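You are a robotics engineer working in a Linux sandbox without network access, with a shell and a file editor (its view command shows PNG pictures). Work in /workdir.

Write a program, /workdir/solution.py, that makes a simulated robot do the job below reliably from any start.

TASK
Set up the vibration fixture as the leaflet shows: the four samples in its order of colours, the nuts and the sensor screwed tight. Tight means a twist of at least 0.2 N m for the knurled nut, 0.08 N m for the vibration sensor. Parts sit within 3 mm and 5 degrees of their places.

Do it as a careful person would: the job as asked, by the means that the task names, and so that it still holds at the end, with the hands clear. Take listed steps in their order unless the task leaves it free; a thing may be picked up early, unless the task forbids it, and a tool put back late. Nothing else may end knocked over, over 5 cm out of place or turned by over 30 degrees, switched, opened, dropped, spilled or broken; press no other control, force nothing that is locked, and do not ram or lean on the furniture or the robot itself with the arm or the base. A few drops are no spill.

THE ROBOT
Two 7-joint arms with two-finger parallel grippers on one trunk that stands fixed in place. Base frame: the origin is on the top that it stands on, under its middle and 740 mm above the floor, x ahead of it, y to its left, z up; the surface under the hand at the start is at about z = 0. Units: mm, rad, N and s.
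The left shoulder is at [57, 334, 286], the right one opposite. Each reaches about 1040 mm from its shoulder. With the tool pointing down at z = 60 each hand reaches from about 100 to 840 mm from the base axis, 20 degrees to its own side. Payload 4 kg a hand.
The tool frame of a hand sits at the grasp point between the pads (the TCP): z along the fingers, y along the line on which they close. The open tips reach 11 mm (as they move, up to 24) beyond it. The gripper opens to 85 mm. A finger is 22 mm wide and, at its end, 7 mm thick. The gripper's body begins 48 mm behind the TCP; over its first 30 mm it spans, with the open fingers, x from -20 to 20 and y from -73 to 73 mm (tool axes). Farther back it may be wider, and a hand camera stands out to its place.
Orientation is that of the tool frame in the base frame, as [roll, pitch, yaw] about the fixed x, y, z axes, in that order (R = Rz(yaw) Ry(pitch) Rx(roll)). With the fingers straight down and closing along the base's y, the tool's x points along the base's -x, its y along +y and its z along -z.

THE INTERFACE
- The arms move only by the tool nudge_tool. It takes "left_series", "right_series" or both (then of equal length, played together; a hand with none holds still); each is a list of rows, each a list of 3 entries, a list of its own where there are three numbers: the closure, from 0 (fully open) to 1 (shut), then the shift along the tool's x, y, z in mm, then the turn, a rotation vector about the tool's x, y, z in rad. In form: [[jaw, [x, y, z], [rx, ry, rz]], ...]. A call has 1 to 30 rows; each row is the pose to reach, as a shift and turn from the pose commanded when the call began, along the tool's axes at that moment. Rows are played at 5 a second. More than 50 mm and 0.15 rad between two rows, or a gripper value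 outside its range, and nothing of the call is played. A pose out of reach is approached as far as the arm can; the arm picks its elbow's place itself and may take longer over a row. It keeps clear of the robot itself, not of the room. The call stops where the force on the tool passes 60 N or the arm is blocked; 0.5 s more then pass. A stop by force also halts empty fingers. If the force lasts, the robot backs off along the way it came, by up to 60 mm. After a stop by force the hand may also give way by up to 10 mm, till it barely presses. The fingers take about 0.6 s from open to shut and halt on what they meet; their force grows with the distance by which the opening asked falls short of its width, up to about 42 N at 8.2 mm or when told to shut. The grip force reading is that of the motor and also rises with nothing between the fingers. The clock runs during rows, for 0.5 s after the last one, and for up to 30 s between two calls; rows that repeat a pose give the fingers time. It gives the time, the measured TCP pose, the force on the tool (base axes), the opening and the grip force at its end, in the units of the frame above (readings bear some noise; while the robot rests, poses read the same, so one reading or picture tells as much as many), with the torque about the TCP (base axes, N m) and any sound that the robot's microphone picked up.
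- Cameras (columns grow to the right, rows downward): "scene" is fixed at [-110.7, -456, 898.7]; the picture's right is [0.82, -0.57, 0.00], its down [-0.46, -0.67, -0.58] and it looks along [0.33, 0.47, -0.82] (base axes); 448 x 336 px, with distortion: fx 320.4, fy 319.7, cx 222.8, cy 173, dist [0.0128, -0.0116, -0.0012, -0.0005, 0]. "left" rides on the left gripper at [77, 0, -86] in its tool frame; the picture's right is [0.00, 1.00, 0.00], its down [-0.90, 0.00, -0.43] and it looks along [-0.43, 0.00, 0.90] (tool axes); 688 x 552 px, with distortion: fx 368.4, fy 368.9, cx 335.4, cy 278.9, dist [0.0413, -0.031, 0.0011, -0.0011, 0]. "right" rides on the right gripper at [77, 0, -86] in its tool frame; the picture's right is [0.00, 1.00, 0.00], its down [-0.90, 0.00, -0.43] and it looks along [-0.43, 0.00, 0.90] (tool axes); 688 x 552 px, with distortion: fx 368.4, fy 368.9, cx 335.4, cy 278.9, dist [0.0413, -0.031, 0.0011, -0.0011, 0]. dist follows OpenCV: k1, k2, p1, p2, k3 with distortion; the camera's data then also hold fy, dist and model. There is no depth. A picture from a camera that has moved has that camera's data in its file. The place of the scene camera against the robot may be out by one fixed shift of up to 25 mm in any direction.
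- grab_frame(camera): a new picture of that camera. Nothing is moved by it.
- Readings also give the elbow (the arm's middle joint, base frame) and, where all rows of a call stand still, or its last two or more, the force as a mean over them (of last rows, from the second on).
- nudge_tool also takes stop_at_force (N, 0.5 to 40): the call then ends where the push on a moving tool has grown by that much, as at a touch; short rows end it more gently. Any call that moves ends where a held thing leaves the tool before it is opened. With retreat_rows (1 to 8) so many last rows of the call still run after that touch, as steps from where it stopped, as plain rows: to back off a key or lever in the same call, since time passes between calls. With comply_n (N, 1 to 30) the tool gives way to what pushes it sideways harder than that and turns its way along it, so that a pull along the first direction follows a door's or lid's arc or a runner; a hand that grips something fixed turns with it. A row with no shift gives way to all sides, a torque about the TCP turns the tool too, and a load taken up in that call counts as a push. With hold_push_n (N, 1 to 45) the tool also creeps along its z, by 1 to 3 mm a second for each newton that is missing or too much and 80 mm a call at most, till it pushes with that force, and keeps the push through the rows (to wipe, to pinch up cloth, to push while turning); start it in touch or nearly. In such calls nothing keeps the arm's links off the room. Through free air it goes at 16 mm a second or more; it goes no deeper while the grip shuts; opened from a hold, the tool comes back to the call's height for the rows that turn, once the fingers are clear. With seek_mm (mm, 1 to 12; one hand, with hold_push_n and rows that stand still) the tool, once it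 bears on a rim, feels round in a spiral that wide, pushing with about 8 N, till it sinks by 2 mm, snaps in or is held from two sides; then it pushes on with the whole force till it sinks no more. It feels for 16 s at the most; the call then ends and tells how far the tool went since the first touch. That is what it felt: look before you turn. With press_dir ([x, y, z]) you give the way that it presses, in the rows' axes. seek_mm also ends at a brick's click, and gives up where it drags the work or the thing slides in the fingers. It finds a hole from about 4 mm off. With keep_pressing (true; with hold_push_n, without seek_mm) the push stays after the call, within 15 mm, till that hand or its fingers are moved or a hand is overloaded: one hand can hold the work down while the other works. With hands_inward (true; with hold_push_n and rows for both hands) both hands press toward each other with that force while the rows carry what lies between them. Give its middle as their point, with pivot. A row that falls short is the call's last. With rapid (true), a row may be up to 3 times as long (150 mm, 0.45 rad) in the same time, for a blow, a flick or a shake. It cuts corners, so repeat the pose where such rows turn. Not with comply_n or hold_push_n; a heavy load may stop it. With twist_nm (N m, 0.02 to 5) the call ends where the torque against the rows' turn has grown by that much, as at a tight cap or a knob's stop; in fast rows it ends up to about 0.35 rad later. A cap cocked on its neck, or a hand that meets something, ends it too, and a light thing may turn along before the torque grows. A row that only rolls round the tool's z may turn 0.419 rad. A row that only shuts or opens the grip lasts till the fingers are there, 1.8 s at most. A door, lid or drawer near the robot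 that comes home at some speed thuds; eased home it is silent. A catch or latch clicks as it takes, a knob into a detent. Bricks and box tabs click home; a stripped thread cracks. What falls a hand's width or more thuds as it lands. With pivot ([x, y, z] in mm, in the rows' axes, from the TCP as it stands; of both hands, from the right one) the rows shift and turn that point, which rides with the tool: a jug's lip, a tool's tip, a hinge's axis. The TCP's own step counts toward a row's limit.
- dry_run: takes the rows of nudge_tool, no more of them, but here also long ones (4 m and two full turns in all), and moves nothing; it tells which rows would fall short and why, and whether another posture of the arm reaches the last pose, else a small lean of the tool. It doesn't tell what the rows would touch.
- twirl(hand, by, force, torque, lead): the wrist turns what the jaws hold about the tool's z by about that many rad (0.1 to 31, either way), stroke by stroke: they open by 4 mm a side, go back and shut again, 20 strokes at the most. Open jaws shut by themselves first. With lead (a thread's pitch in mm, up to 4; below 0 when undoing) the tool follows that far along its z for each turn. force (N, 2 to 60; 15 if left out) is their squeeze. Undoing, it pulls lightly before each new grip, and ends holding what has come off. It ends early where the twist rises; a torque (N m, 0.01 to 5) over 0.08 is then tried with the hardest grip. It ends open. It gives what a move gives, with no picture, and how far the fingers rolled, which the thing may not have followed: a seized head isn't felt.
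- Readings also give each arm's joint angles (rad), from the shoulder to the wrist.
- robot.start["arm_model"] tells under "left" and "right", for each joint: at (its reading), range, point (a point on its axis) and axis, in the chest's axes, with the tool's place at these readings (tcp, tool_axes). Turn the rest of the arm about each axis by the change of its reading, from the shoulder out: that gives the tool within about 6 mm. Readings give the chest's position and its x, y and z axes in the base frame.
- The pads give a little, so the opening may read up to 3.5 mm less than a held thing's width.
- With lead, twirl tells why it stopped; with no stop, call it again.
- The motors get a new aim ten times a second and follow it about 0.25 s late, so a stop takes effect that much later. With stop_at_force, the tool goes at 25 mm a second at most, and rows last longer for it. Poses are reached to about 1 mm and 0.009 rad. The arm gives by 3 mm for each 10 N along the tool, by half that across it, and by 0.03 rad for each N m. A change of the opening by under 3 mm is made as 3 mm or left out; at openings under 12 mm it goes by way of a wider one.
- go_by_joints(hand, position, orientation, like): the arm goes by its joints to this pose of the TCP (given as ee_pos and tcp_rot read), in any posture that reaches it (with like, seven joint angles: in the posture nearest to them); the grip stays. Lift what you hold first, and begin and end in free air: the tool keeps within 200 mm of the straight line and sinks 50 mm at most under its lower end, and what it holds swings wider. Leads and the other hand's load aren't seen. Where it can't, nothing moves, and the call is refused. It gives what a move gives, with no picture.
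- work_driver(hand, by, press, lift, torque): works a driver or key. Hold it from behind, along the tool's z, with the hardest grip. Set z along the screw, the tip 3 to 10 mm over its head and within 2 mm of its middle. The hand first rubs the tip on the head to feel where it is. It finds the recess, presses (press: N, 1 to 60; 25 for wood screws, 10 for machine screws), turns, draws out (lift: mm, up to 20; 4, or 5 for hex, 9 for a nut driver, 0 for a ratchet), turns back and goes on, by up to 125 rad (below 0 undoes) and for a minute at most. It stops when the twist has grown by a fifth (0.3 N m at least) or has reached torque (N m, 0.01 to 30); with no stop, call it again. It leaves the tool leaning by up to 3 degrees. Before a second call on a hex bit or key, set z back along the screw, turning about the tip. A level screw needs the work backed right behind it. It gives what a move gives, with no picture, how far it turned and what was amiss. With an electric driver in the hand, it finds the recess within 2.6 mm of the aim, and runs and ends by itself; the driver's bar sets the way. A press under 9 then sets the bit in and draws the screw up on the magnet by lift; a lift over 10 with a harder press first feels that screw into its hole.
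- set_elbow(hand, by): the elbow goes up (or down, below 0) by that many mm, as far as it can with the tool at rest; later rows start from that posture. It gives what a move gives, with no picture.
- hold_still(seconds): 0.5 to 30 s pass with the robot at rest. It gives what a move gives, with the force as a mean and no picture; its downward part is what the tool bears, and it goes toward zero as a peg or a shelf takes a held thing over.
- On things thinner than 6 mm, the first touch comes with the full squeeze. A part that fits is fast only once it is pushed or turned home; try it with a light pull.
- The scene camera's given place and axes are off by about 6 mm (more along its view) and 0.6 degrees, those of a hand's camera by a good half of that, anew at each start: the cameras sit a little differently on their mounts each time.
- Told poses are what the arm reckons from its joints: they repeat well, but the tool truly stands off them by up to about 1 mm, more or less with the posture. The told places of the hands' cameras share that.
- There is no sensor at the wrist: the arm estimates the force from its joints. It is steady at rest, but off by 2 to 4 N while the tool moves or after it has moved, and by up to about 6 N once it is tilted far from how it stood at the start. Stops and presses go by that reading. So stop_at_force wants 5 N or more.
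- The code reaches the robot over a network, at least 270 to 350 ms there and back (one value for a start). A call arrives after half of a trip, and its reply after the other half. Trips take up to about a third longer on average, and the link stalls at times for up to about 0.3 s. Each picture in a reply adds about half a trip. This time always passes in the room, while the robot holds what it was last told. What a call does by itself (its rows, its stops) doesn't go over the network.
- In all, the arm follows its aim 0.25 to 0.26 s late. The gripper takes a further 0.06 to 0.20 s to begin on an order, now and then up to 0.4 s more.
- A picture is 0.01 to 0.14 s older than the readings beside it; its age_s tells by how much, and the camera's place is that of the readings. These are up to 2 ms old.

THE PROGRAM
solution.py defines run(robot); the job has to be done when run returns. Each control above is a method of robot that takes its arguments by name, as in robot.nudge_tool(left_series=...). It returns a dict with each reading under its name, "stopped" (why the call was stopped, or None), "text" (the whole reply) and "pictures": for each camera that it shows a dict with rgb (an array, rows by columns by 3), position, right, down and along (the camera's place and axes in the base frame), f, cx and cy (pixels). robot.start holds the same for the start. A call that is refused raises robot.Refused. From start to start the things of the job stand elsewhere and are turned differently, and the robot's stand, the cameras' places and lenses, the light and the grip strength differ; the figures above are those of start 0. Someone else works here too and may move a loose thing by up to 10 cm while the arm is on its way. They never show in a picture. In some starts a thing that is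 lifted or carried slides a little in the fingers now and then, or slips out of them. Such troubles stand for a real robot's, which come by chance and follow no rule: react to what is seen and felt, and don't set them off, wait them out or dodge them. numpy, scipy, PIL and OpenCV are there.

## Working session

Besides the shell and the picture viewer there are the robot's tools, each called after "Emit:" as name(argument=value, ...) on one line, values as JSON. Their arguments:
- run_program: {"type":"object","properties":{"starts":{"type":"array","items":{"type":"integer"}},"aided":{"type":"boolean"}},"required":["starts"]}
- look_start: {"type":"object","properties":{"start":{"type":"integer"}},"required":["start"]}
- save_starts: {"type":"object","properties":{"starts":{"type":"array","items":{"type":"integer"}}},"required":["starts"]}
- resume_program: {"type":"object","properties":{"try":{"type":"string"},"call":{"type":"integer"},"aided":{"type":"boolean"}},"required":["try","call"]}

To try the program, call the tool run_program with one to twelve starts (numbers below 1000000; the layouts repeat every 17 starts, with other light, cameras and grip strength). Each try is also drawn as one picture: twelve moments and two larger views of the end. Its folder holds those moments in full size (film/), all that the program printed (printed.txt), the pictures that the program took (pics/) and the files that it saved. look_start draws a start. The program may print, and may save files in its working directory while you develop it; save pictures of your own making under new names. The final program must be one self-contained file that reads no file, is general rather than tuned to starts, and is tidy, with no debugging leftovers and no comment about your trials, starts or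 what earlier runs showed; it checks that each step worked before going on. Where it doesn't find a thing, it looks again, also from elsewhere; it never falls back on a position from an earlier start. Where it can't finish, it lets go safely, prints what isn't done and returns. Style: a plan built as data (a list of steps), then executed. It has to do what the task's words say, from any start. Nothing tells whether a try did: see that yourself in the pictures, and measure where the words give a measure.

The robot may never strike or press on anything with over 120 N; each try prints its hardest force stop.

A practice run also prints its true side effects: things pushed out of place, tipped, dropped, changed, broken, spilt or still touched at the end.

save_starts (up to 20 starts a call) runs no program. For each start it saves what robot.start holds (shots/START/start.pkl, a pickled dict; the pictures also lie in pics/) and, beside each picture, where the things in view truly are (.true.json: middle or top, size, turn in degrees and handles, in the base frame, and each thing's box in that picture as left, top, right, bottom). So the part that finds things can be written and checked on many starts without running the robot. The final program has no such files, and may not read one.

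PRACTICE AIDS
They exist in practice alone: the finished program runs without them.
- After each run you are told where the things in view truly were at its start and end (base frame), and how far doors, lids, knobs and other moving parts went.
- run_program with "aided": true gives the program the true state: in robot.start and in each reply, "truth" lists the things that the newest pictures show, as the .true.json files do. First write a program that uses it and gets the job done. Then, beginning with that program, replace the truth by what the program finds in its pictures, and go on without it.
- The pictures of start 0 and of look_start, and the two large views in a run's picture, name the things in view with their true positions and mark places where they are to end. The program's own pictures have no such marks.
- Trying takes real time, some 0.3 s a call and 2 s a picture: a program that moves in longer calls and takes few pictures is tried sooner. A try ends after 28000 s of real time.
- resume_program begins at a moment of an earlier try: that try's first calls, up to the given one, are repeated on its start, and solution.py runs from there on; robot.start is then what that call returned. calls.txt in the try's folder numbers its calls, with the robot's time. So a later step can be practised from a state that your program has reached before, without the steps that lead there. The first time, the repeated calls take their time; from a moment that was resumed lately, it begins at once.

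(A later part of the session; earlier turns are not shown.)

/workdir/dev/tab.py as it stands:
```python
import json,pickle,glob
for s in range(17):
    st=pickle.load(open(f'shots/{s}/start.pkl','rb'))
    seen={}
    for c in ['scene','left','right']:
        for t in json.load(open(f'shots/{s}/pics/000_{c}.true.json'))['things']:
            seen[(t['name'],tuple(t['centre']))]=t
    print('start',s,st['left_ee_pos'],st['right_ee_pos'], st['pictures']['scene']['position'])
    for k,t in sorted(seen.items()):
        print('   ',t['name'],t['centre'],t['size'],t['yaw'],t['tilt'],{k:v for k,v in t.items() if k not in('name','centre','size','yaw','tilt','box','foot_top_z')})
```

View /workdir/dev/scenes.png

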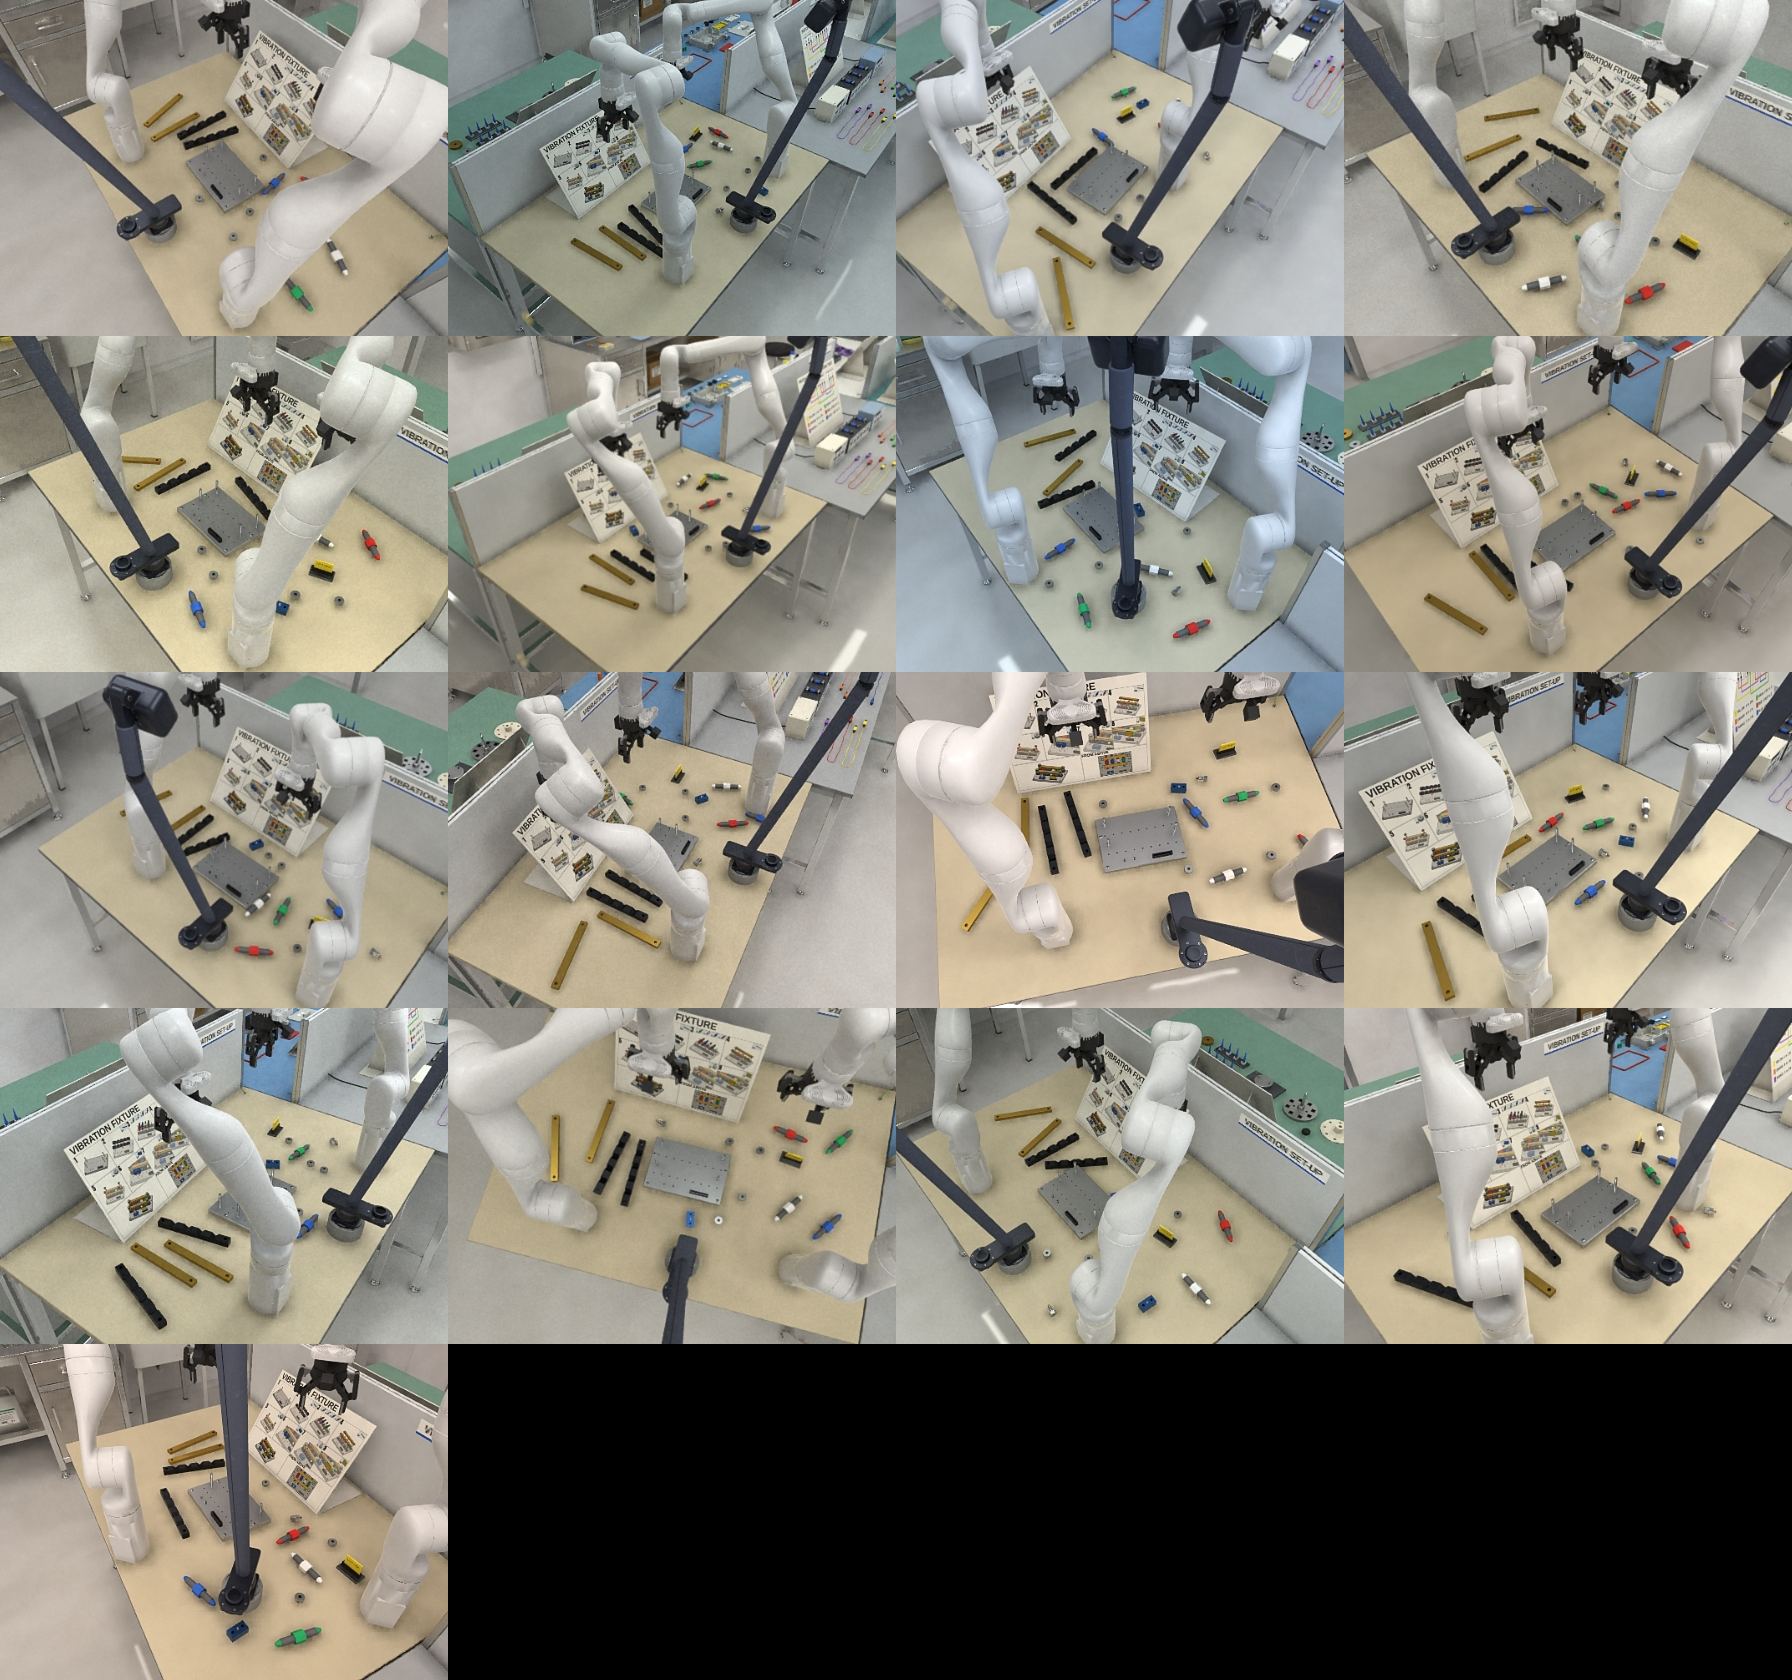

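```bash
cd /workdir; python3 dev/tab.py | sed -n '151,400p' | sed 's/{}//; s/\.0//g' | awk '{printf "%s\n",$0}' | sed 's/\[27, 114, 27\]//; s/\[216, 22, ..\]//; s/\[26, 26, 15\]//; s/\[420, 193, 265\]//'
```

```text
    white mated pair [177, -37, 13]  -93 0 
start 9 [489.8, 235.8, 303.8] [449.5, -96.9, 284.7] [-167.8  903.8 1187.9]
    blue mated pair [25, -256, 13]  -90 0 
    clamp bar [240, 355, 6]  -4 0 
    clamp bar [352, 498, 6]  -79 0 
    green mated pair [538, -132, 13]  73 0 
    knurled nut [275, -141, 8]  79 0 
    knurled nut [334, -271, 8]  124 0 
    knurled nut [494, -218, 8]  -81 0 
    leaflet [547, 138, 133]  -88 0 
    lot tag [398, -342, 31] [50, 3, 45] -89 0 
    red mated pair [107, -187, 13]  119 0 
    sensor block [261, -261, 14] [46, 24, 27] -129 0 
    tag holder [398, -342, 12] [68, 36, 23] -89 0 
    vee saddle [297, 217, 10]  -8 0 
    vee saddle [314, 296, 10]  -3 0 
    vibration sensor [151, 25, 9] [19, 22, 33] -108 92 
    white mated pair [199, -365, 13]  -67 0 
start 10 [419.1, 188.3, 347] [423.9, -178.4, 329.6] [-146.8  190.8 1105.3]
    blue mated pair [324, -131, 13]  -66 0 
    clamp bar [191, 503, 6]  -39 0 
    clamp bar [366, 379, 6]  174 0 
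    green mated pair [351, -282, 13]  -177 0 
    knurled nut [152, -311, 8]  -156 0 
    knurled nut [157, -66, 8]  15 0 
    knurled nut [363, -397, 8]  -39 0 
    knurled nut [408, 137, 8]  82 0 
    leaflet [592, 177, 133]  -90 0 
    lot tag [520, -281, 31] [50, 3, 45] -84 0 
    red mated pair [145, -432, 13]  -66 0 
    sensor block [418, -101, 14] [46, 24, 27] -103 0 
    vee saddle [325, 315, 10]  3 0 
    vee saddle [359, 224, 10]  -172 0 
    vibration sensor [437, -180, 9] [19, 22, 33] 74 92 
    white mated pair [117, -169, 13]  -172 0 
start 11 [454.2, 72, 376.2] [438, -322.1, 291.5] [-250.2  538.   801.7]
    blue mated pair [132, 32, 13]  -4 0 
    clamp bar [274, 423, 6]  161 0 
    clamp bar [424, 99, 6]  87 0 
    green mated pair [293, -201, 13]  -22 0 
    knurled nut [70, -108, 8]  132 0 
    knurled nut [205, -267, 8]  -105 0 
    knurled nut [404, -379, 8]  67 0 
    leaflet [574, 130, 133]  -90 0 
    lot tag [450, -262, 31] [50, 3, 45] -111 0 
    red mated pair [410, -102, 13]  3 0 
    sensor block [180, -199, 14] [46, 24, 27] -152 0 
    tag holder [450, -262, 12] [68, 36, 23] -111 0 
    vee saddle [249, 236, 10]  9 0 
    vee saddle [300, 309, 10]  8 0 
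    vibration sensor [197, -111, 9] [19, 22, 33] -173 92 
    white mated pair [228, -373, 13]  35 0 
start 12 [400.8, 225.2, 307.9] [418, -192.3, 339.6] [-249.5  968.4  941. ]
    blue mated pair [88, 60, 13]  -3 0 
    clamp bar [269, 337, 6]  0 0 
    clamp bar [336, 400, 6]  -1 0 
    green mated pair [275, -244, 13]  -9 0 
    knurled nut [137, 20, 8]  25 0 
    knurled nut [164, -207, 8]  -37 0 
    knurled nut [216, -213, 8]  -104 0 
    knurled nut [341, -290, 8]  14 0 
    leaflet [582, 202, 133]  -87 0 
    lot tag [416, -322, 31] [50, 3, 45] -84 0 
    red mated pair [539, -157, 13]  72 0 
    sensor block [316, -135, 14] [46, 24, 27] -149 0 
    vee saddle [317, 508, 10]  -17 0 
    vee saddle [340, 263, 10]  13 0 
    vibration sensor [203, -374, 9] [19, 22, 33] 153 92 
    white mated pair [414, -66, 13]  168 0 
start 13 [426.9, 170.4, 290.3] [425.6, -174.9, 336.3] [  21.1   43.4 1114.8]
    blue mated pair [210, -399, 13]  54 0 
    clamp bar [244, 475, 6]  17 0 
    clamp bar [333, 352, 6]  -4 0 
    green mated pair [484, -391, 13]  55 0 
    knurled nut [147, -78, 8]  142 0 
    knurled nut [236, -132, 8]  -50 0 
    knurled nut [394, -156, 8]  -119 0 
    knurled nut [399, -56, 8]  55 0 
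    leaflet [573, 136, 133]  -92 0 
    lot tag [392, -257, 31] [50, 3, 45] -96 0 
    red mated pair [469, -237, 13]  169 0 
    sensor block [129, 6, 14] [46, 24, 27] -169 0 
    vee saddle [226, 212, 10]  180 0 
    vee saddle [241, 285, 10]  -10 0 
    vibration sensor [409, 173, 9] [19, 22, 33] 78 92 
    white mated pair [237, -275, 13]  55 0 
start 14 [481.3, 252.7, 304.7] [438.2, -138.9, 339.9] [-192.6 -693.9 1205.6]
    blue mated pair [407, -39, 13]  44 0 
    clamp bar [337, 372, 6]  16 0 
    clamp bar [354, 516, 6]  -26 0 
    green mated pair [265, -120, 13]  -69 0 
    knurled nut [84, -49, 8]  -95 0 
    knurled nut [170, -141, 8]  -129 0 
    knurled nut [355, -149, 8]  165 0 
    knurled nut [486, -193, 8]  -41 0 
    leaflet [584, 162, 133]  -91 0 
    lot tag [398, -229, 31] [50, 3, 45] -79 0 
    red mated pair [570, -319, 13]  151 0 
    sensor block [211, -357, 14] [46, 24, 27] 176 0 
    vee saddle [335, 291, 10]  -1 0 
    vee saddle [363, 185, 10]  146 0 
    vibration sensor [-6, -202, 9] [19, 22, 33] 81 92 
    white mated pair [347, -412, 13]  178 0 
start 15 [459.5, 8.1, 363.7] [494.7, -525.3, 288.5] [-297.3  519.2  782.8]
    blue mated pair [177, -446, 13]  99 0 
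    clamp bar [206, 180, 6]  5 0 
    clamp bar [328, 249, 6]  170 0 
    green mated pair [198, -350, 13]  -117 0 
    knurled nut [86, -111, 8]  -176 0 
    knurled nut [359, -267, 8]  -88 0 
    knurled nut [399, -362, 8]  -43 0 
    leaflet [492, -26, 133]  -91 0 
    lot tag [317, -446, 31] [50, 3, 45] -63 0 
    red mated pair [-5, -196, 13]  -124 0 
    sensor block [423, -301, 14] [46, 24, 27] 166 0 
    tag holder [317, -446, 12] [68, 36, 23] -63 0 
    vee saddle [260, 86, 10]  -9 0 
    vee saddle [304, 356, 10]  -156 0 
    vibration sensor [-21, -330, 9] [19, 22, 33] -146 92 
    white mated pair [316, -573, 13]  -141 0 
start 16 [487.6, 238.9, 311.9] [363.5, -95, 344.7] [-507.5 -108.6  790.7]
    blue mated pair [-24, 104, 13]  151 0 
    clamp bar [537, 311, 6]  -45 0 
    clamp bar [606, 350, 6]  -35 0 
    green mated pair [-76, -153, 13]  36 0 
    knurled nut [30, -140, 8]  -15 0 
    knurled nut [238, -202, 8]  151 0 
    knurled nut [441, 33, 8]  -76 0 
    leaflet [559, -57, 133]  -133 0 
    lot tag [152, -257, 31] [50, 3, 45] -127 0 
    red mated pair [231, -91, 13]  -132 0 
    sensor block [-101, -17, 14] [46, 24, 27] -39 0 
    tag holder [152, -257, 12] [68, 36, 23] -127 0 
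    vee saddle [224, 272, 10]  41 0 
    vee saddle [456, 290, 10]  -60 0 
    vibration sensor [307, -90, 9] [19, 22, 33] -61 92 
    white mated pair [126, -143, 13]  -40 0 
```

Emit:
look_start(start=10)

```text
time_s: 0.0
left_ee_pos: [419.1, 188.3, 347.0]
left_tcp_rot: [3.141, 0.002, -3.141]
left_wrist_force: [0.0, 0.0, 0.0]
left_moment: [0.0, 0.0, 0.0]
left_grip_width: 85.3
left_finger_force: 0.0
left_joint angles: [-0.065, 0.218, -0.555, 1.518, 0.117, 1.436, 2.648]
left_elbow: [147.0, 341.9, 697.0]
right_ee_pos: [423.9, -178.4, 329.6]
right_tcp_rot: [3.14, 0.0, 3.142]
right_wrist_force: [0.0, 0.0, 0.0]
right_moment: [0.0, 0.0, 0.0]
right_grip_width: 85.3
right_finger_force: 0.1
right_joint angles: [-0.314, 0.339, -0.979, 1.532, 0.283, 1.419, 2.461]
right_elbow: [186.1, -380.1, 683.9]
chest position: [-0.1, 0.1, 285.7]
chest axes: [[1.0, 0.0, 0.0], [0.0, 1.0, 0.0], [0.0, 0.0, 1.0]]
pictures: runs/002_start10/pics/000_scene.png, runs/002_start10/pics/000_right.png, runs/002_start10/pics/000_left.png
```

View /workdir/runs/002_start10/pics/000_left.png

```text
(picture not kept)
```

```bash
cd /workdir; ls -R runs; python3 -c "
from PIL import Image
W=Image.new('RGB',(688*3,552*2))
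for i,s in enumerate([4,7,10,11,13,15]):
    W.paste(Image.open(f'shots/{s}/pics/000_left.png').rotate(180),((i%3)*688,(i//3)*552))
W.save('dev/lefts.png')
"
```

```text
runs:
002_start10

runs/002_start10:
pics

runs/002_start10/pics:
000_left.json
000_left.png
000_right.json
000_right.png
000_scene.json
000_scene.png
```

View /workdir/dev/lefts.png

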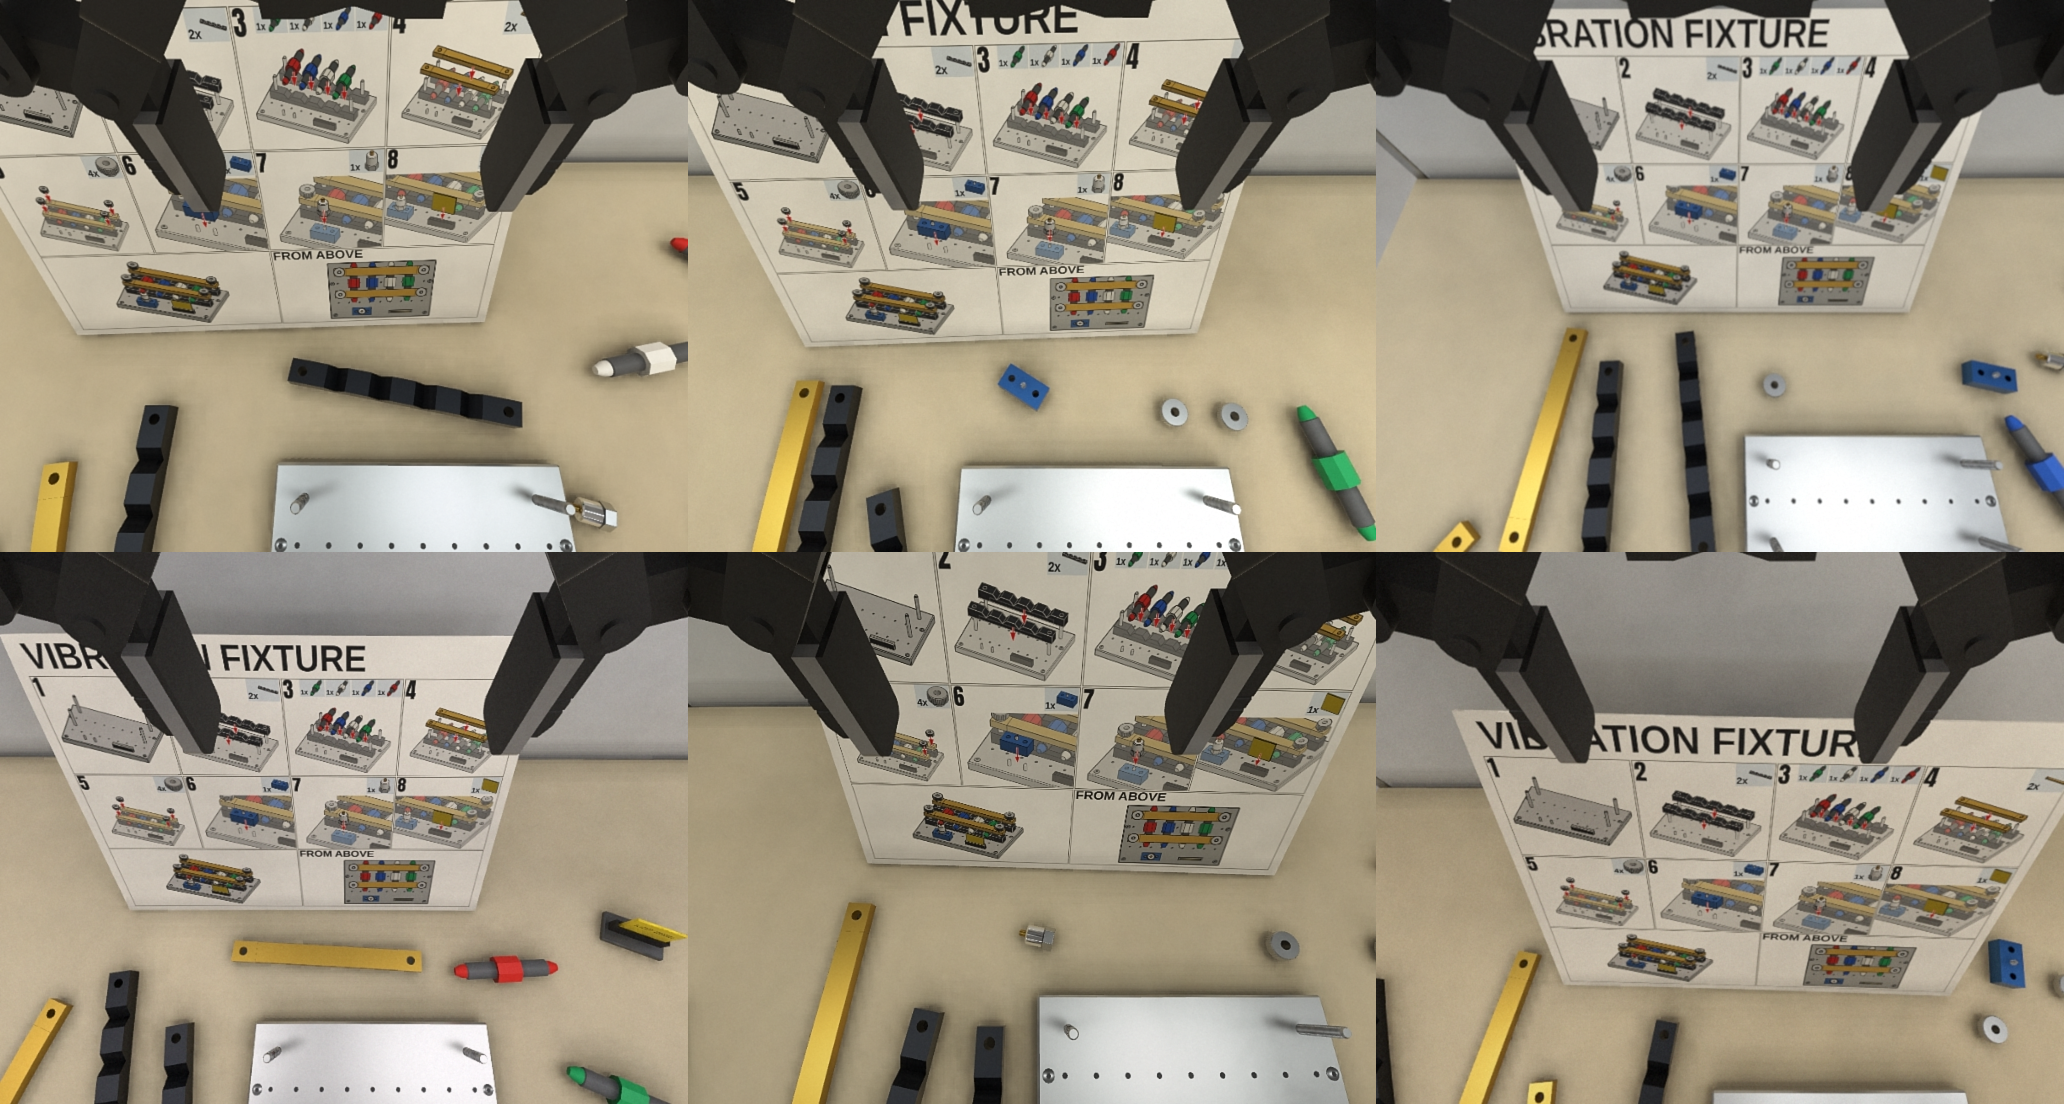

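```bash
cd /workdir; cat > solution.py <<'E'
import numpy as np, time, pickle
from scipy.spatial.transform import Rotation as Rot
from PIL import Image

def down(yaw, pitch=0):
    return (Rot.from_euler('z',yaw)*Rot.from_euler('y',-pitch)*Rot.from_euler('y',np.pi)).as_matrix()

class R:
    def __init__(s, robot):
        s.r=robot; s.last=robot.start
    def pose(s,h):
        return np.array(s.last[h+'_ee_pos']), Rot.from_euler('xyz',s.last[h+'_tcp_rot']).as_matrix()
    def move(s,h,p,Rm,jaw=0,**kw):
        p0,R0=s.pose(h)
        d=R0.T@(np.array(p)-p0); rv=Rot.from_matrix(R0.T@Rm).as_rotvec()
        n=int(max(1,np.ceil(np.linalg.norm(d)/45),np.ceil(np.linalg.norm(rv)/0.14)))
        rows=[[jaw,list(d*k/n),list(rv*k/n)] for k in range(1,n+1)]
        t=time.time()
        s.last=s.r.nudge_tool(**{h+'_series':rows},**kw)
        print('move',h,p,n,'real',round(time.time()-t,2),s.last['stopped'],s.last[h+'_ee_pos'],s.last[h+'_tcp_rot'],s.last['time_s'],list(s.last['pictures']))
    def grab(s,c):
        t=time.time()
        g=s.r.grab_frame(camera=c)
        print('grab',round(time.time()-t,2),[k for k in g])
        return g

def run(robot):
    r=R(robot)
    print(robot.start.get('truth'))
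    r.move('left',[400,250,330],down(0,0.4))
    print(r.last['text'])
    g=r.grab('left'); print(g['text'])
    r.move('left',[440,177,200],down(0,0.5)); r.grab('left')
    r.move('left',[480,280,200],down(0,0.5)); r.grab('left')
    r.move('left',[480,80,200],down(0,0.5)); r.grab('left')
    r.move('left',[420,100,110],down(0,0.4)); r.grab('left')
    r.move('left',[300,40,150],down(0,0)); r.grab('left')
    r.move('left',[250,40,150],down(0,-0.44)); r.grab('left')
    r.move('left',[200,40,100],down(0,0)); r.grab('left')
    r.move('left',[330,300,100],down(0,0)); r.grab('left')
    r.move('left',[330,300,300],down(0,0)); r.grab('left')
    r.move('right',[420,-160,60],down(0,0)); r.grab('right')
    r.move('right',[380,-160,60],down(0,-0.44)); r.grab('right')
    r.move('right',[470,-280,90],down(0,0)); r.grab('right')
    r.move('right',[420,-280,90],down(0,0.3)); r.grab('right')
    r.move('right',[330,-130,70],down(0,0)); r.grab('right')
    r.move('right',[190,-20,70],down(0,0)); r.grab('right')
    r.move('right',[400,-200,300],down(0,0)); r.grab('right')
    print(robot.dry_run(right_series=[[0,[0,0,0],[0,0,3.0]]]))
E
```

```text
(no output)
```

Emit:
run_program(starts=[10], aided=true)

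```text
start 10: the program ran to its end; ended at 44 s after 35 calls; force stops 1, the hardest at 72 N; side effects: none; picture: runs/003_start10/film.png
truly, at the start (base frame, mm): vee saddle middle [359.0, 224.0, 10.0], turned -172.0 degrees; clamp bar middle [366.0, 379.0, 6.0], turned 174.0 degrees; vee saddle middle [325.0, 315.0, 10.0], turned 3.0 degrees; clamp bar middle [191.0, 503.0, 6.0], turned -39.0 degrees; red mated pair middle [145.0, -432.0, 13.0], turned -66.0 degrees; blue mated pair middle [324.0, -131.0, 13.0], turned -66.0 degrees; white mated pair middle [117.0, -169.0, 13.0], turned -172.0 degrees; green mated pair middle [351.0, -282.0, 13.0], turned -177.0 degrees; sensor block middle [418.0, -101.0, 14.0], turned -103.0 degrees; lot tag middle [520.0, -281.0, 31.0], turned -84.0 degrees; knurled nut middle [408.0, 137.0, 8.0], turned 82.0 degrees; knurled nut middle [157.0, -66.0, 8.0], turned 15.0 degrees; knurled nut middle [152.0, -311.0, 8.0], turned -156.0 degrees; knurled nut middle [363.0, -397.0, 8.0], turned -39.0 degrees; vibration sensor middle [437.0, -180.0, 9.0], turned 74.0 degrees; leaflet middle [592.0, 177.0, 133.0], turned -90.0 degrees
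truly, at the end (base frame, mm): vee saddle middle [359.0, 224.0, 10.0], turned -172.0 degrees; clamp bar middle [366.0, 379.0, 6.0], turned 174.0 degrees; vee saddle middle [325.0, 315.0, 10.0], turned 3.0 degrees; clamp bar middle [191.0, 503.0, 6.0], turned -39.0 degrees; red mated pair middle [145.0, -432.0, 13.0], turned -66.0 degrees; blue mated pair middle [324.0, -131.0, 13.0], turned -66.0 degrees; white mated pair middle [117.0, -169.0, 13.0], turned -172.0 degrees; green mated pair middle [351.0, -282.0, 13.0], turned -177.0 degrees; sensor block middle [418.0, -101.0, 14.0], turned -103.0 degrees; lot tag middle [520.0, -281.0, 31.0], turned -84.0 degrees; knurled nut middle [408.0, 137.0, 8.0], turned 82.0 degrees; knurled nut middle [157.0, -66.0, 8.0], turned 15.0 degrees; knurled nut middle [152.0, -311.0, 8.0], turned -156.0 degrees; knurled nut middle [363.0, -397.0, 8.0], turned -39.0 degrees; vibration sensor middle [437.0, -180.0, 9.0], turned 74.0 degrees; tag holder middle [520.0, -281.0, 12.0], turned -84.0 degrees
'truth', 'pictures']
move right [400, -200, 300] 7 real 2.1 None [401.6, -197.3, 300.0] [-3.14, 0.0, -3.135] 42.6 []
grab 0.96 ['stopped', 'text', 'taken', 'truth', 'pictures']
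{'stopped': None, 'text': 'every row is in reach', 'every row is in reach': '', 'truth': [{'name': 'vee saddle', 'centre': [359.0, 224.0, 10.0], 'size': [216.0, 22.0, 20.0], 'yaw': -172.0, 'tilt': 0, 'foot_top_z': [0.0, 20.0]}, {'name': 'clamp bar', 'centre': [366.0, 379.0, 6.0], 'size': [216.0, 22.0, 12.0], 'yaw': 174.0, 'tilt': 0, 'foot_top_z': [0.0, 12.0]}, {'name': 'vee saddle', 'centre': [325.0, 315.0, 10.0], 'size': [216.0, 22.0, 20.0], 'yaw': 3.0, 'tilt': 0, 'foot_top_z': [0.0, 20.0]}, {'name': 'clamp bar', 'centre': [191.0, 503.0, 6.0], 'size': [216.0, 22.0, 12.0], 'yaw': -39.0, 'tilt': 0, 'foot_top_z': [0.0, 12.0]}, {'name': 'red mated pair', 'centre': [145.0, -432.0, 13.0], 'size': [27.0, 114.0, 27.0], 'yaw': -66.0, 'tilt': 0, 'foot_top_z': [0.0, 27.0]}, {'name': 'blue mated pair', 'centre': [324.0, -131.0, 13.0], 'size': [27.0, 114.0, 27.0], 'yaw': -66.0, 'tilt': 0, 'foot_top_z': [0.0, 27.0]}, {'name': 'white mated pair', 'centre': [117.0, -169.0, 13.0], 'size': [27.0, 114.0, 27.0], 'yaw': -172.0, 'tilt': 0, 'foot_top_z': [0.0, 27.0]}, {'name': 'green mated pair', 'centre': [351.0, -282.0, 13.0], 'size': [27.0, 114.0, 27.0], 'yaw': -177.0, 'tilt': 0, 'foot_top_z': [0.0, 27.0]}, {'name': 'sensor block', 'centre': [418.0, -101.0, 14.0], 'size': [46.0, 24.0, 27.0], 'yaw': -103.0, 'tilt': 0, 'foot_top_z': [0.0, 27.0]}, {'name': 'lot tag', 'centre': [520.0, -281.0, 31.0], 'size': [50.0, 3.0, 45.0], 'yaw': -84.0, 'tilt': 0, 'foot_top_z': [8.0, 53.0]}, {'name': 'knurled nut', 'centre': [408.0, 137.0, 8.0], 'size': [26.0, 26.0, 15.0], 'yaw': 82.0, 'tilt': 0, 'foot_top_z': [0.0, 15.0]}, {'name': 'knurled nut', 'centre': [157.0, -66.0, 8.0], 'size': [26.0, 26.0, 15.0], 'yaw': 15.0, 'tilt': 0, 'foot_top_z': [0.0, 15.0]}, {'name': 'knurled nut', 'centre': [152.0, -311.0,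 8.0], 'size': [26.0, 26.0, 15.0], 'yaw': -156.0, 'tilt': 0, 'foot_top_z': [0.0, 15.0]}, {'name': 'knurled nut', 'centre': [363.0, -397.0, 8.0], 'size': [26.0, 26.0, 15.0], 'yaw': -39.0, 'tilt': 0, 'foot_top_z': [0.0, 15.0]}, {'name': 'vibration sensor', 'centre': [437.0, -180.0, 9.0], 'size': [19.0, 22.0, 33.0], 'yaw': 74.0, 'tilt': 92, 'foot_top_z': [-1.0, 19.0]}, {'name': 'tag holder', 'centre': [520.0, -281.0, 12.0], 'size': [68.0, 36.0, 23.0], 'yaw': -84.0, 'tilt': 0, 'foot_top_z': [0.0, 23.0]}], 'pictures': {}}
```

```bash
cd /workdir; ls runs/003_start10 runs/003_start10/pics; cut -c1-260 runs/003_start10/printed.txt | head -70; cat runs/003_start10/calls.txt | cut -c1-200 | head -12
```

```text
runs/003_start10:
calls.txt
film
film.png
pics
printed.txt
solution.py

runs/003_start10/pics:
000_left.json
000_left.png
000_right.json
000_right.png
000_scene.json
000_scene.png
002_left.json
002_left.png
004_left.json
004_left.png
007_left.json
007_left.png
009_left.json
009_left.png
012_left.json
012_left.png
014_left.json
014_left.png
017_left.json
017_left.png
019_left.json
019_left.png
022_left.json
022_left.png
024_left.json
024_left.png
027_right.json
027_right.png
029_right.json
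029_right.png
031_right.json
031_right.png
034_right.json
034_right.png
036_right.json
036_right.png
039_right.json
039_right.png
041_right.json
041_right.png
[{'name': 'vee saddle', 'centre': [359.0, 224.0, 10.0], 'size': [216.0, 22.0, 20.0], 'yaw': -172.0, 'tilt': 0, 'foot_top_z': [0.0, 20.0]}, {'name': 'clamp bar', 'centre': [366.0, 379.0, 6.0], 'size': [216.0, 22.0, 12.0], 'yaw': 174.0, 'tilt': 0, 'foot_top_z': 
move left [400, 250, 330] 3 real 1.05 None [399.9, 250.3, 329.9] [-3.136, 0.401, 3.141] 1.4 []
time_s: 1.4
left_ee_pos: [399.9, 250.3, 329.9]
left_tcp_rot: [-3.136, 0.401, 3.141]
left_wrist_force: [0.8, 0.4, 0.5]
left_moment: [-0.1, 0.0, 0.21]
left_grip_width: 85.3
left_finger_force: 0.0
left_joint angles: [-0.211, -0.176, -0.442, 2.002, 0.016, 0.908, 2.897]
left_elbow: [-16.0, 320.0, 700.0]
right_ee_pos: [423.9, -178.3, 329.5]
right_tcp_rot: [3.14, 0.0, 3.142]
right_wrist_force: [-0.1, -0.4, -0.3]
right_moment: [0.11, -0.05, 0.0]
right_grip_width: 85.3
right_finger_force: 0.0
right_joint angles: [-0.314, 0.34, -0.979, 1.532, 0.283, 1.419, 2.461]
right_elbow: [186.1, -380.1, 683.9]
left joints allow a turn about the tool's z of: [0.175, -6.283]
chest position: [-0.1, 0.1, 285.7]
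chest axes: [[1.0, 0.0, 0.0], [0.0, 1.0, 0.0], [0.0, 0.0, 1.0]]
grab 1.27 ['stopped', 'text', 'taken', 'truth', 'pictures']
taken
move left [440, 177, 200] 4 real 1.61 None [440.2, 176.8, 199.8] [3.138, 0.494, -3.138] 3.9 []
grab 1.01 ['stopped', 'text', 'taken', 'truth', 'pictures']
move left [480, 280, 200] 3 real 1.13 None [480.7, 281.3, 200.4] [3.14, 0.504, 3.136] 6.0 []
grab 1.3 ['stopped', 'text', 'taken', 'truth', 'pictures']
move left [480, 80, 200] 5 real 2.09 None [480.2, 80.0, 199.7] [-3.14, 0.501, -3.14] 9.2 []
grab 1.2 ['stopped', 'text', 'taken', 'truth', 'pictures']
move left [420, 100, 110] 3 real 1.1 None [418.8, 99.6, 110.2] [3.136, 0.403, 3.14] 11.2 []
grab 1.36 ['stopped', 'text', 'taken', 'truth', 'pictures']
move left [300, 40, 150] 4 real 1.67 None [301.2, 40.7, 150.5] [-3.136, -0.003, 3.141] 14.1 []
grab 1.0 ['stopped', 'text', 'taken', 'truth', 'pictures']
move left [250, 40, 150] 4 real 1.25 None [250.3, 39.0, 150.4] [3.14, -0.436, -3.138] 16.2 []
grab 1.21 ['stopped', 'text', 'taken', 'truth', 'pictures']
move left [200, 40, 100] 4 real 1.26 None [199.1, 40.2, 99.4] [-3.14, -0.005, 3.14] 18.3 []
grab 1.02 ['stopped', 'text', 'taken', 'truth', 'pictures']
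move left [330, 300, 100] 7 real 1.82 None [331.3, 300.2, 100.8] [3.141, 0.002, 3.138] 21.3 []
grab 1.34 ['stopped', 'text', 'taken', 'truth', 'pictures']
move left [330, 300, 300] 5 real 2.3 None [329.3, 299.3, 300.7] [3.136, 0.002, -3.138] 24.9 []
grab 1.05 ['stopped', 'text', 'taken', 'truth', 'pictures']
move right [420, -160, 60] 7 real 1.72 None [419.6, -159.7, 59.5] [-3.141, -0.002, 3.142] 27.6 []
grab 1.25 ['stopped', 'text', 'taken', 'truth', 'pictures']
move right [380, -160, 60] 4 real 1.33 None [380.2, -160.7, 61.4] [3.136, -0.436, -3.138] 29.7 []
grab 1.04 ['stopped', 'text', 'taken', 'truth', 'pictures']
move right [470, -280, 90] 4 real 1.42 None [470.5, -280.0, 89.8] [-3.138, -0.005, 3.135] 31.9 []
grab 1.06 ['stopped', 'text', 'taken', 'truth', 'pictures']
move right [420, -280, 90] 3 real 1.39 None [419.6, -279.3, 89.8] [-3.141, 0.302, -3.135] 34.1 []
grab 1.41 ['stopped', 'text', 'taken', 'truth', 'pictures']
move right [330, -130, 70] 4 real 1.81 None [330.3, -131.4, 69.2] [3.14, 0.002, -3.14] 37.0 []
grab 1.06 ['stopped', 'text', 'taken', 'truth', 'pictures']
move right [190, -20, 70] 4 real 1.26 stopped in row 4 (right hand): the force on the tool passed its limit at 72 N (the readings are from after the stop); the commanded pose is now the measured one [279.8, -85.2, 69.4] [-3.126, 0.037, 3.063] 39.2 []
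grab 1.42 ['stopped', 'text', 'taken', 'truth', 'pictures']
move right [400, -200, 300] 7 real 2.1 None [401.6, -197.3, 300.0] [-3.14, 0.0, -3.135] 42.6 []
grab 0.96 ['stopped', 'text', 'taken', 'truth', 'pictures']
{'stopped': None, 'text': 'every row is in reach', 'every row is in reach': '', 'truth': [{'name': 'vee saddle', 'centre': [359.0, 224.0, 10.0], 'size': [216.0, 22.0, 20.0], 'yaw': -172.0, 'tilt': 0, 'foot_top_z': [0.0, 20.0]}, {'name': 'clamp bar', 'centre': 
1 1.4 s nudge_tool
2 1.7 s grab_frame
3 3.9 s nudge_tool
4 4.3 s grab_frame
5 6.0 s nudge_tool
6 6.3 s grab_frame
7 9.2 s nudge_tool
8 9.5 s grab_frame
9 11.2 s nudge_tool
10 11.5 s grab_frame
11 14.1 s nudge_tool
12 14.4 s grab_frame
```

View /workdir/runs/003_start10/film.png

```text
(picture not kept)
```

```bash
cd /workdir; cat > dev/mont.py <<'E'
import sys
from PIL import Image, ImageDraw
def mont(files,out,cols=3,rot=True,scale=1.0):
    ims=[Image.open(f).convert('RGB') for f in files]
    w=int(688*scale);h=int(552*scale)
    W=Image.new('RGB',(w*cols,h*((len(ims)+cols-1)//cols)))
    for i,(f,im) in enumerate(zip(files,ims)):
        if rot and 'scene' not in f: im=im.rotate(180)
        im=im.resize((w,h),Image.LANCZOS)
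        ImageDraw.Draw(im).text((4,4),f.split('/')[-1],fill=(255,0,255))
        W.paste(im,((i%cols)*w,(i//cols)*h))
    W.save(out)
if __name__=='__main__':
    import argparse
    a=argparse.ArgumentParser();a.add_argument('files',nargs='+');a.add_argument('-o',default='dev/m.png');a.add_argument('-c',type=int,default=3);a.add_argument('-s',type=float,default=1.0);a.add_argument('-n',action='store_true')
    a=a.parse_args();mont(a.files,a.o,a.c,not a.n,a.s)
E
P=runs/003_start10/pics; python3 dev/mont.py $P/004_left.png $P/007_left.png $P/009_left.png $P/012_left.png -c 2 -s 1.4 -o dev/m1.png;  python3 dev/mont.py $P/014_left.png $P/017_left.png $P/019_left.png $P/022_left.png -c 2 -s 1.2 -o dev/m2.png; python3 dev/mont.py $P/027_right.png $P/029_right.png $P/031_right.png $P/034_right.png $P/036_right.png $P/039_right.png -c 3 -o dev/m3.png
```

```text
(no output)
```

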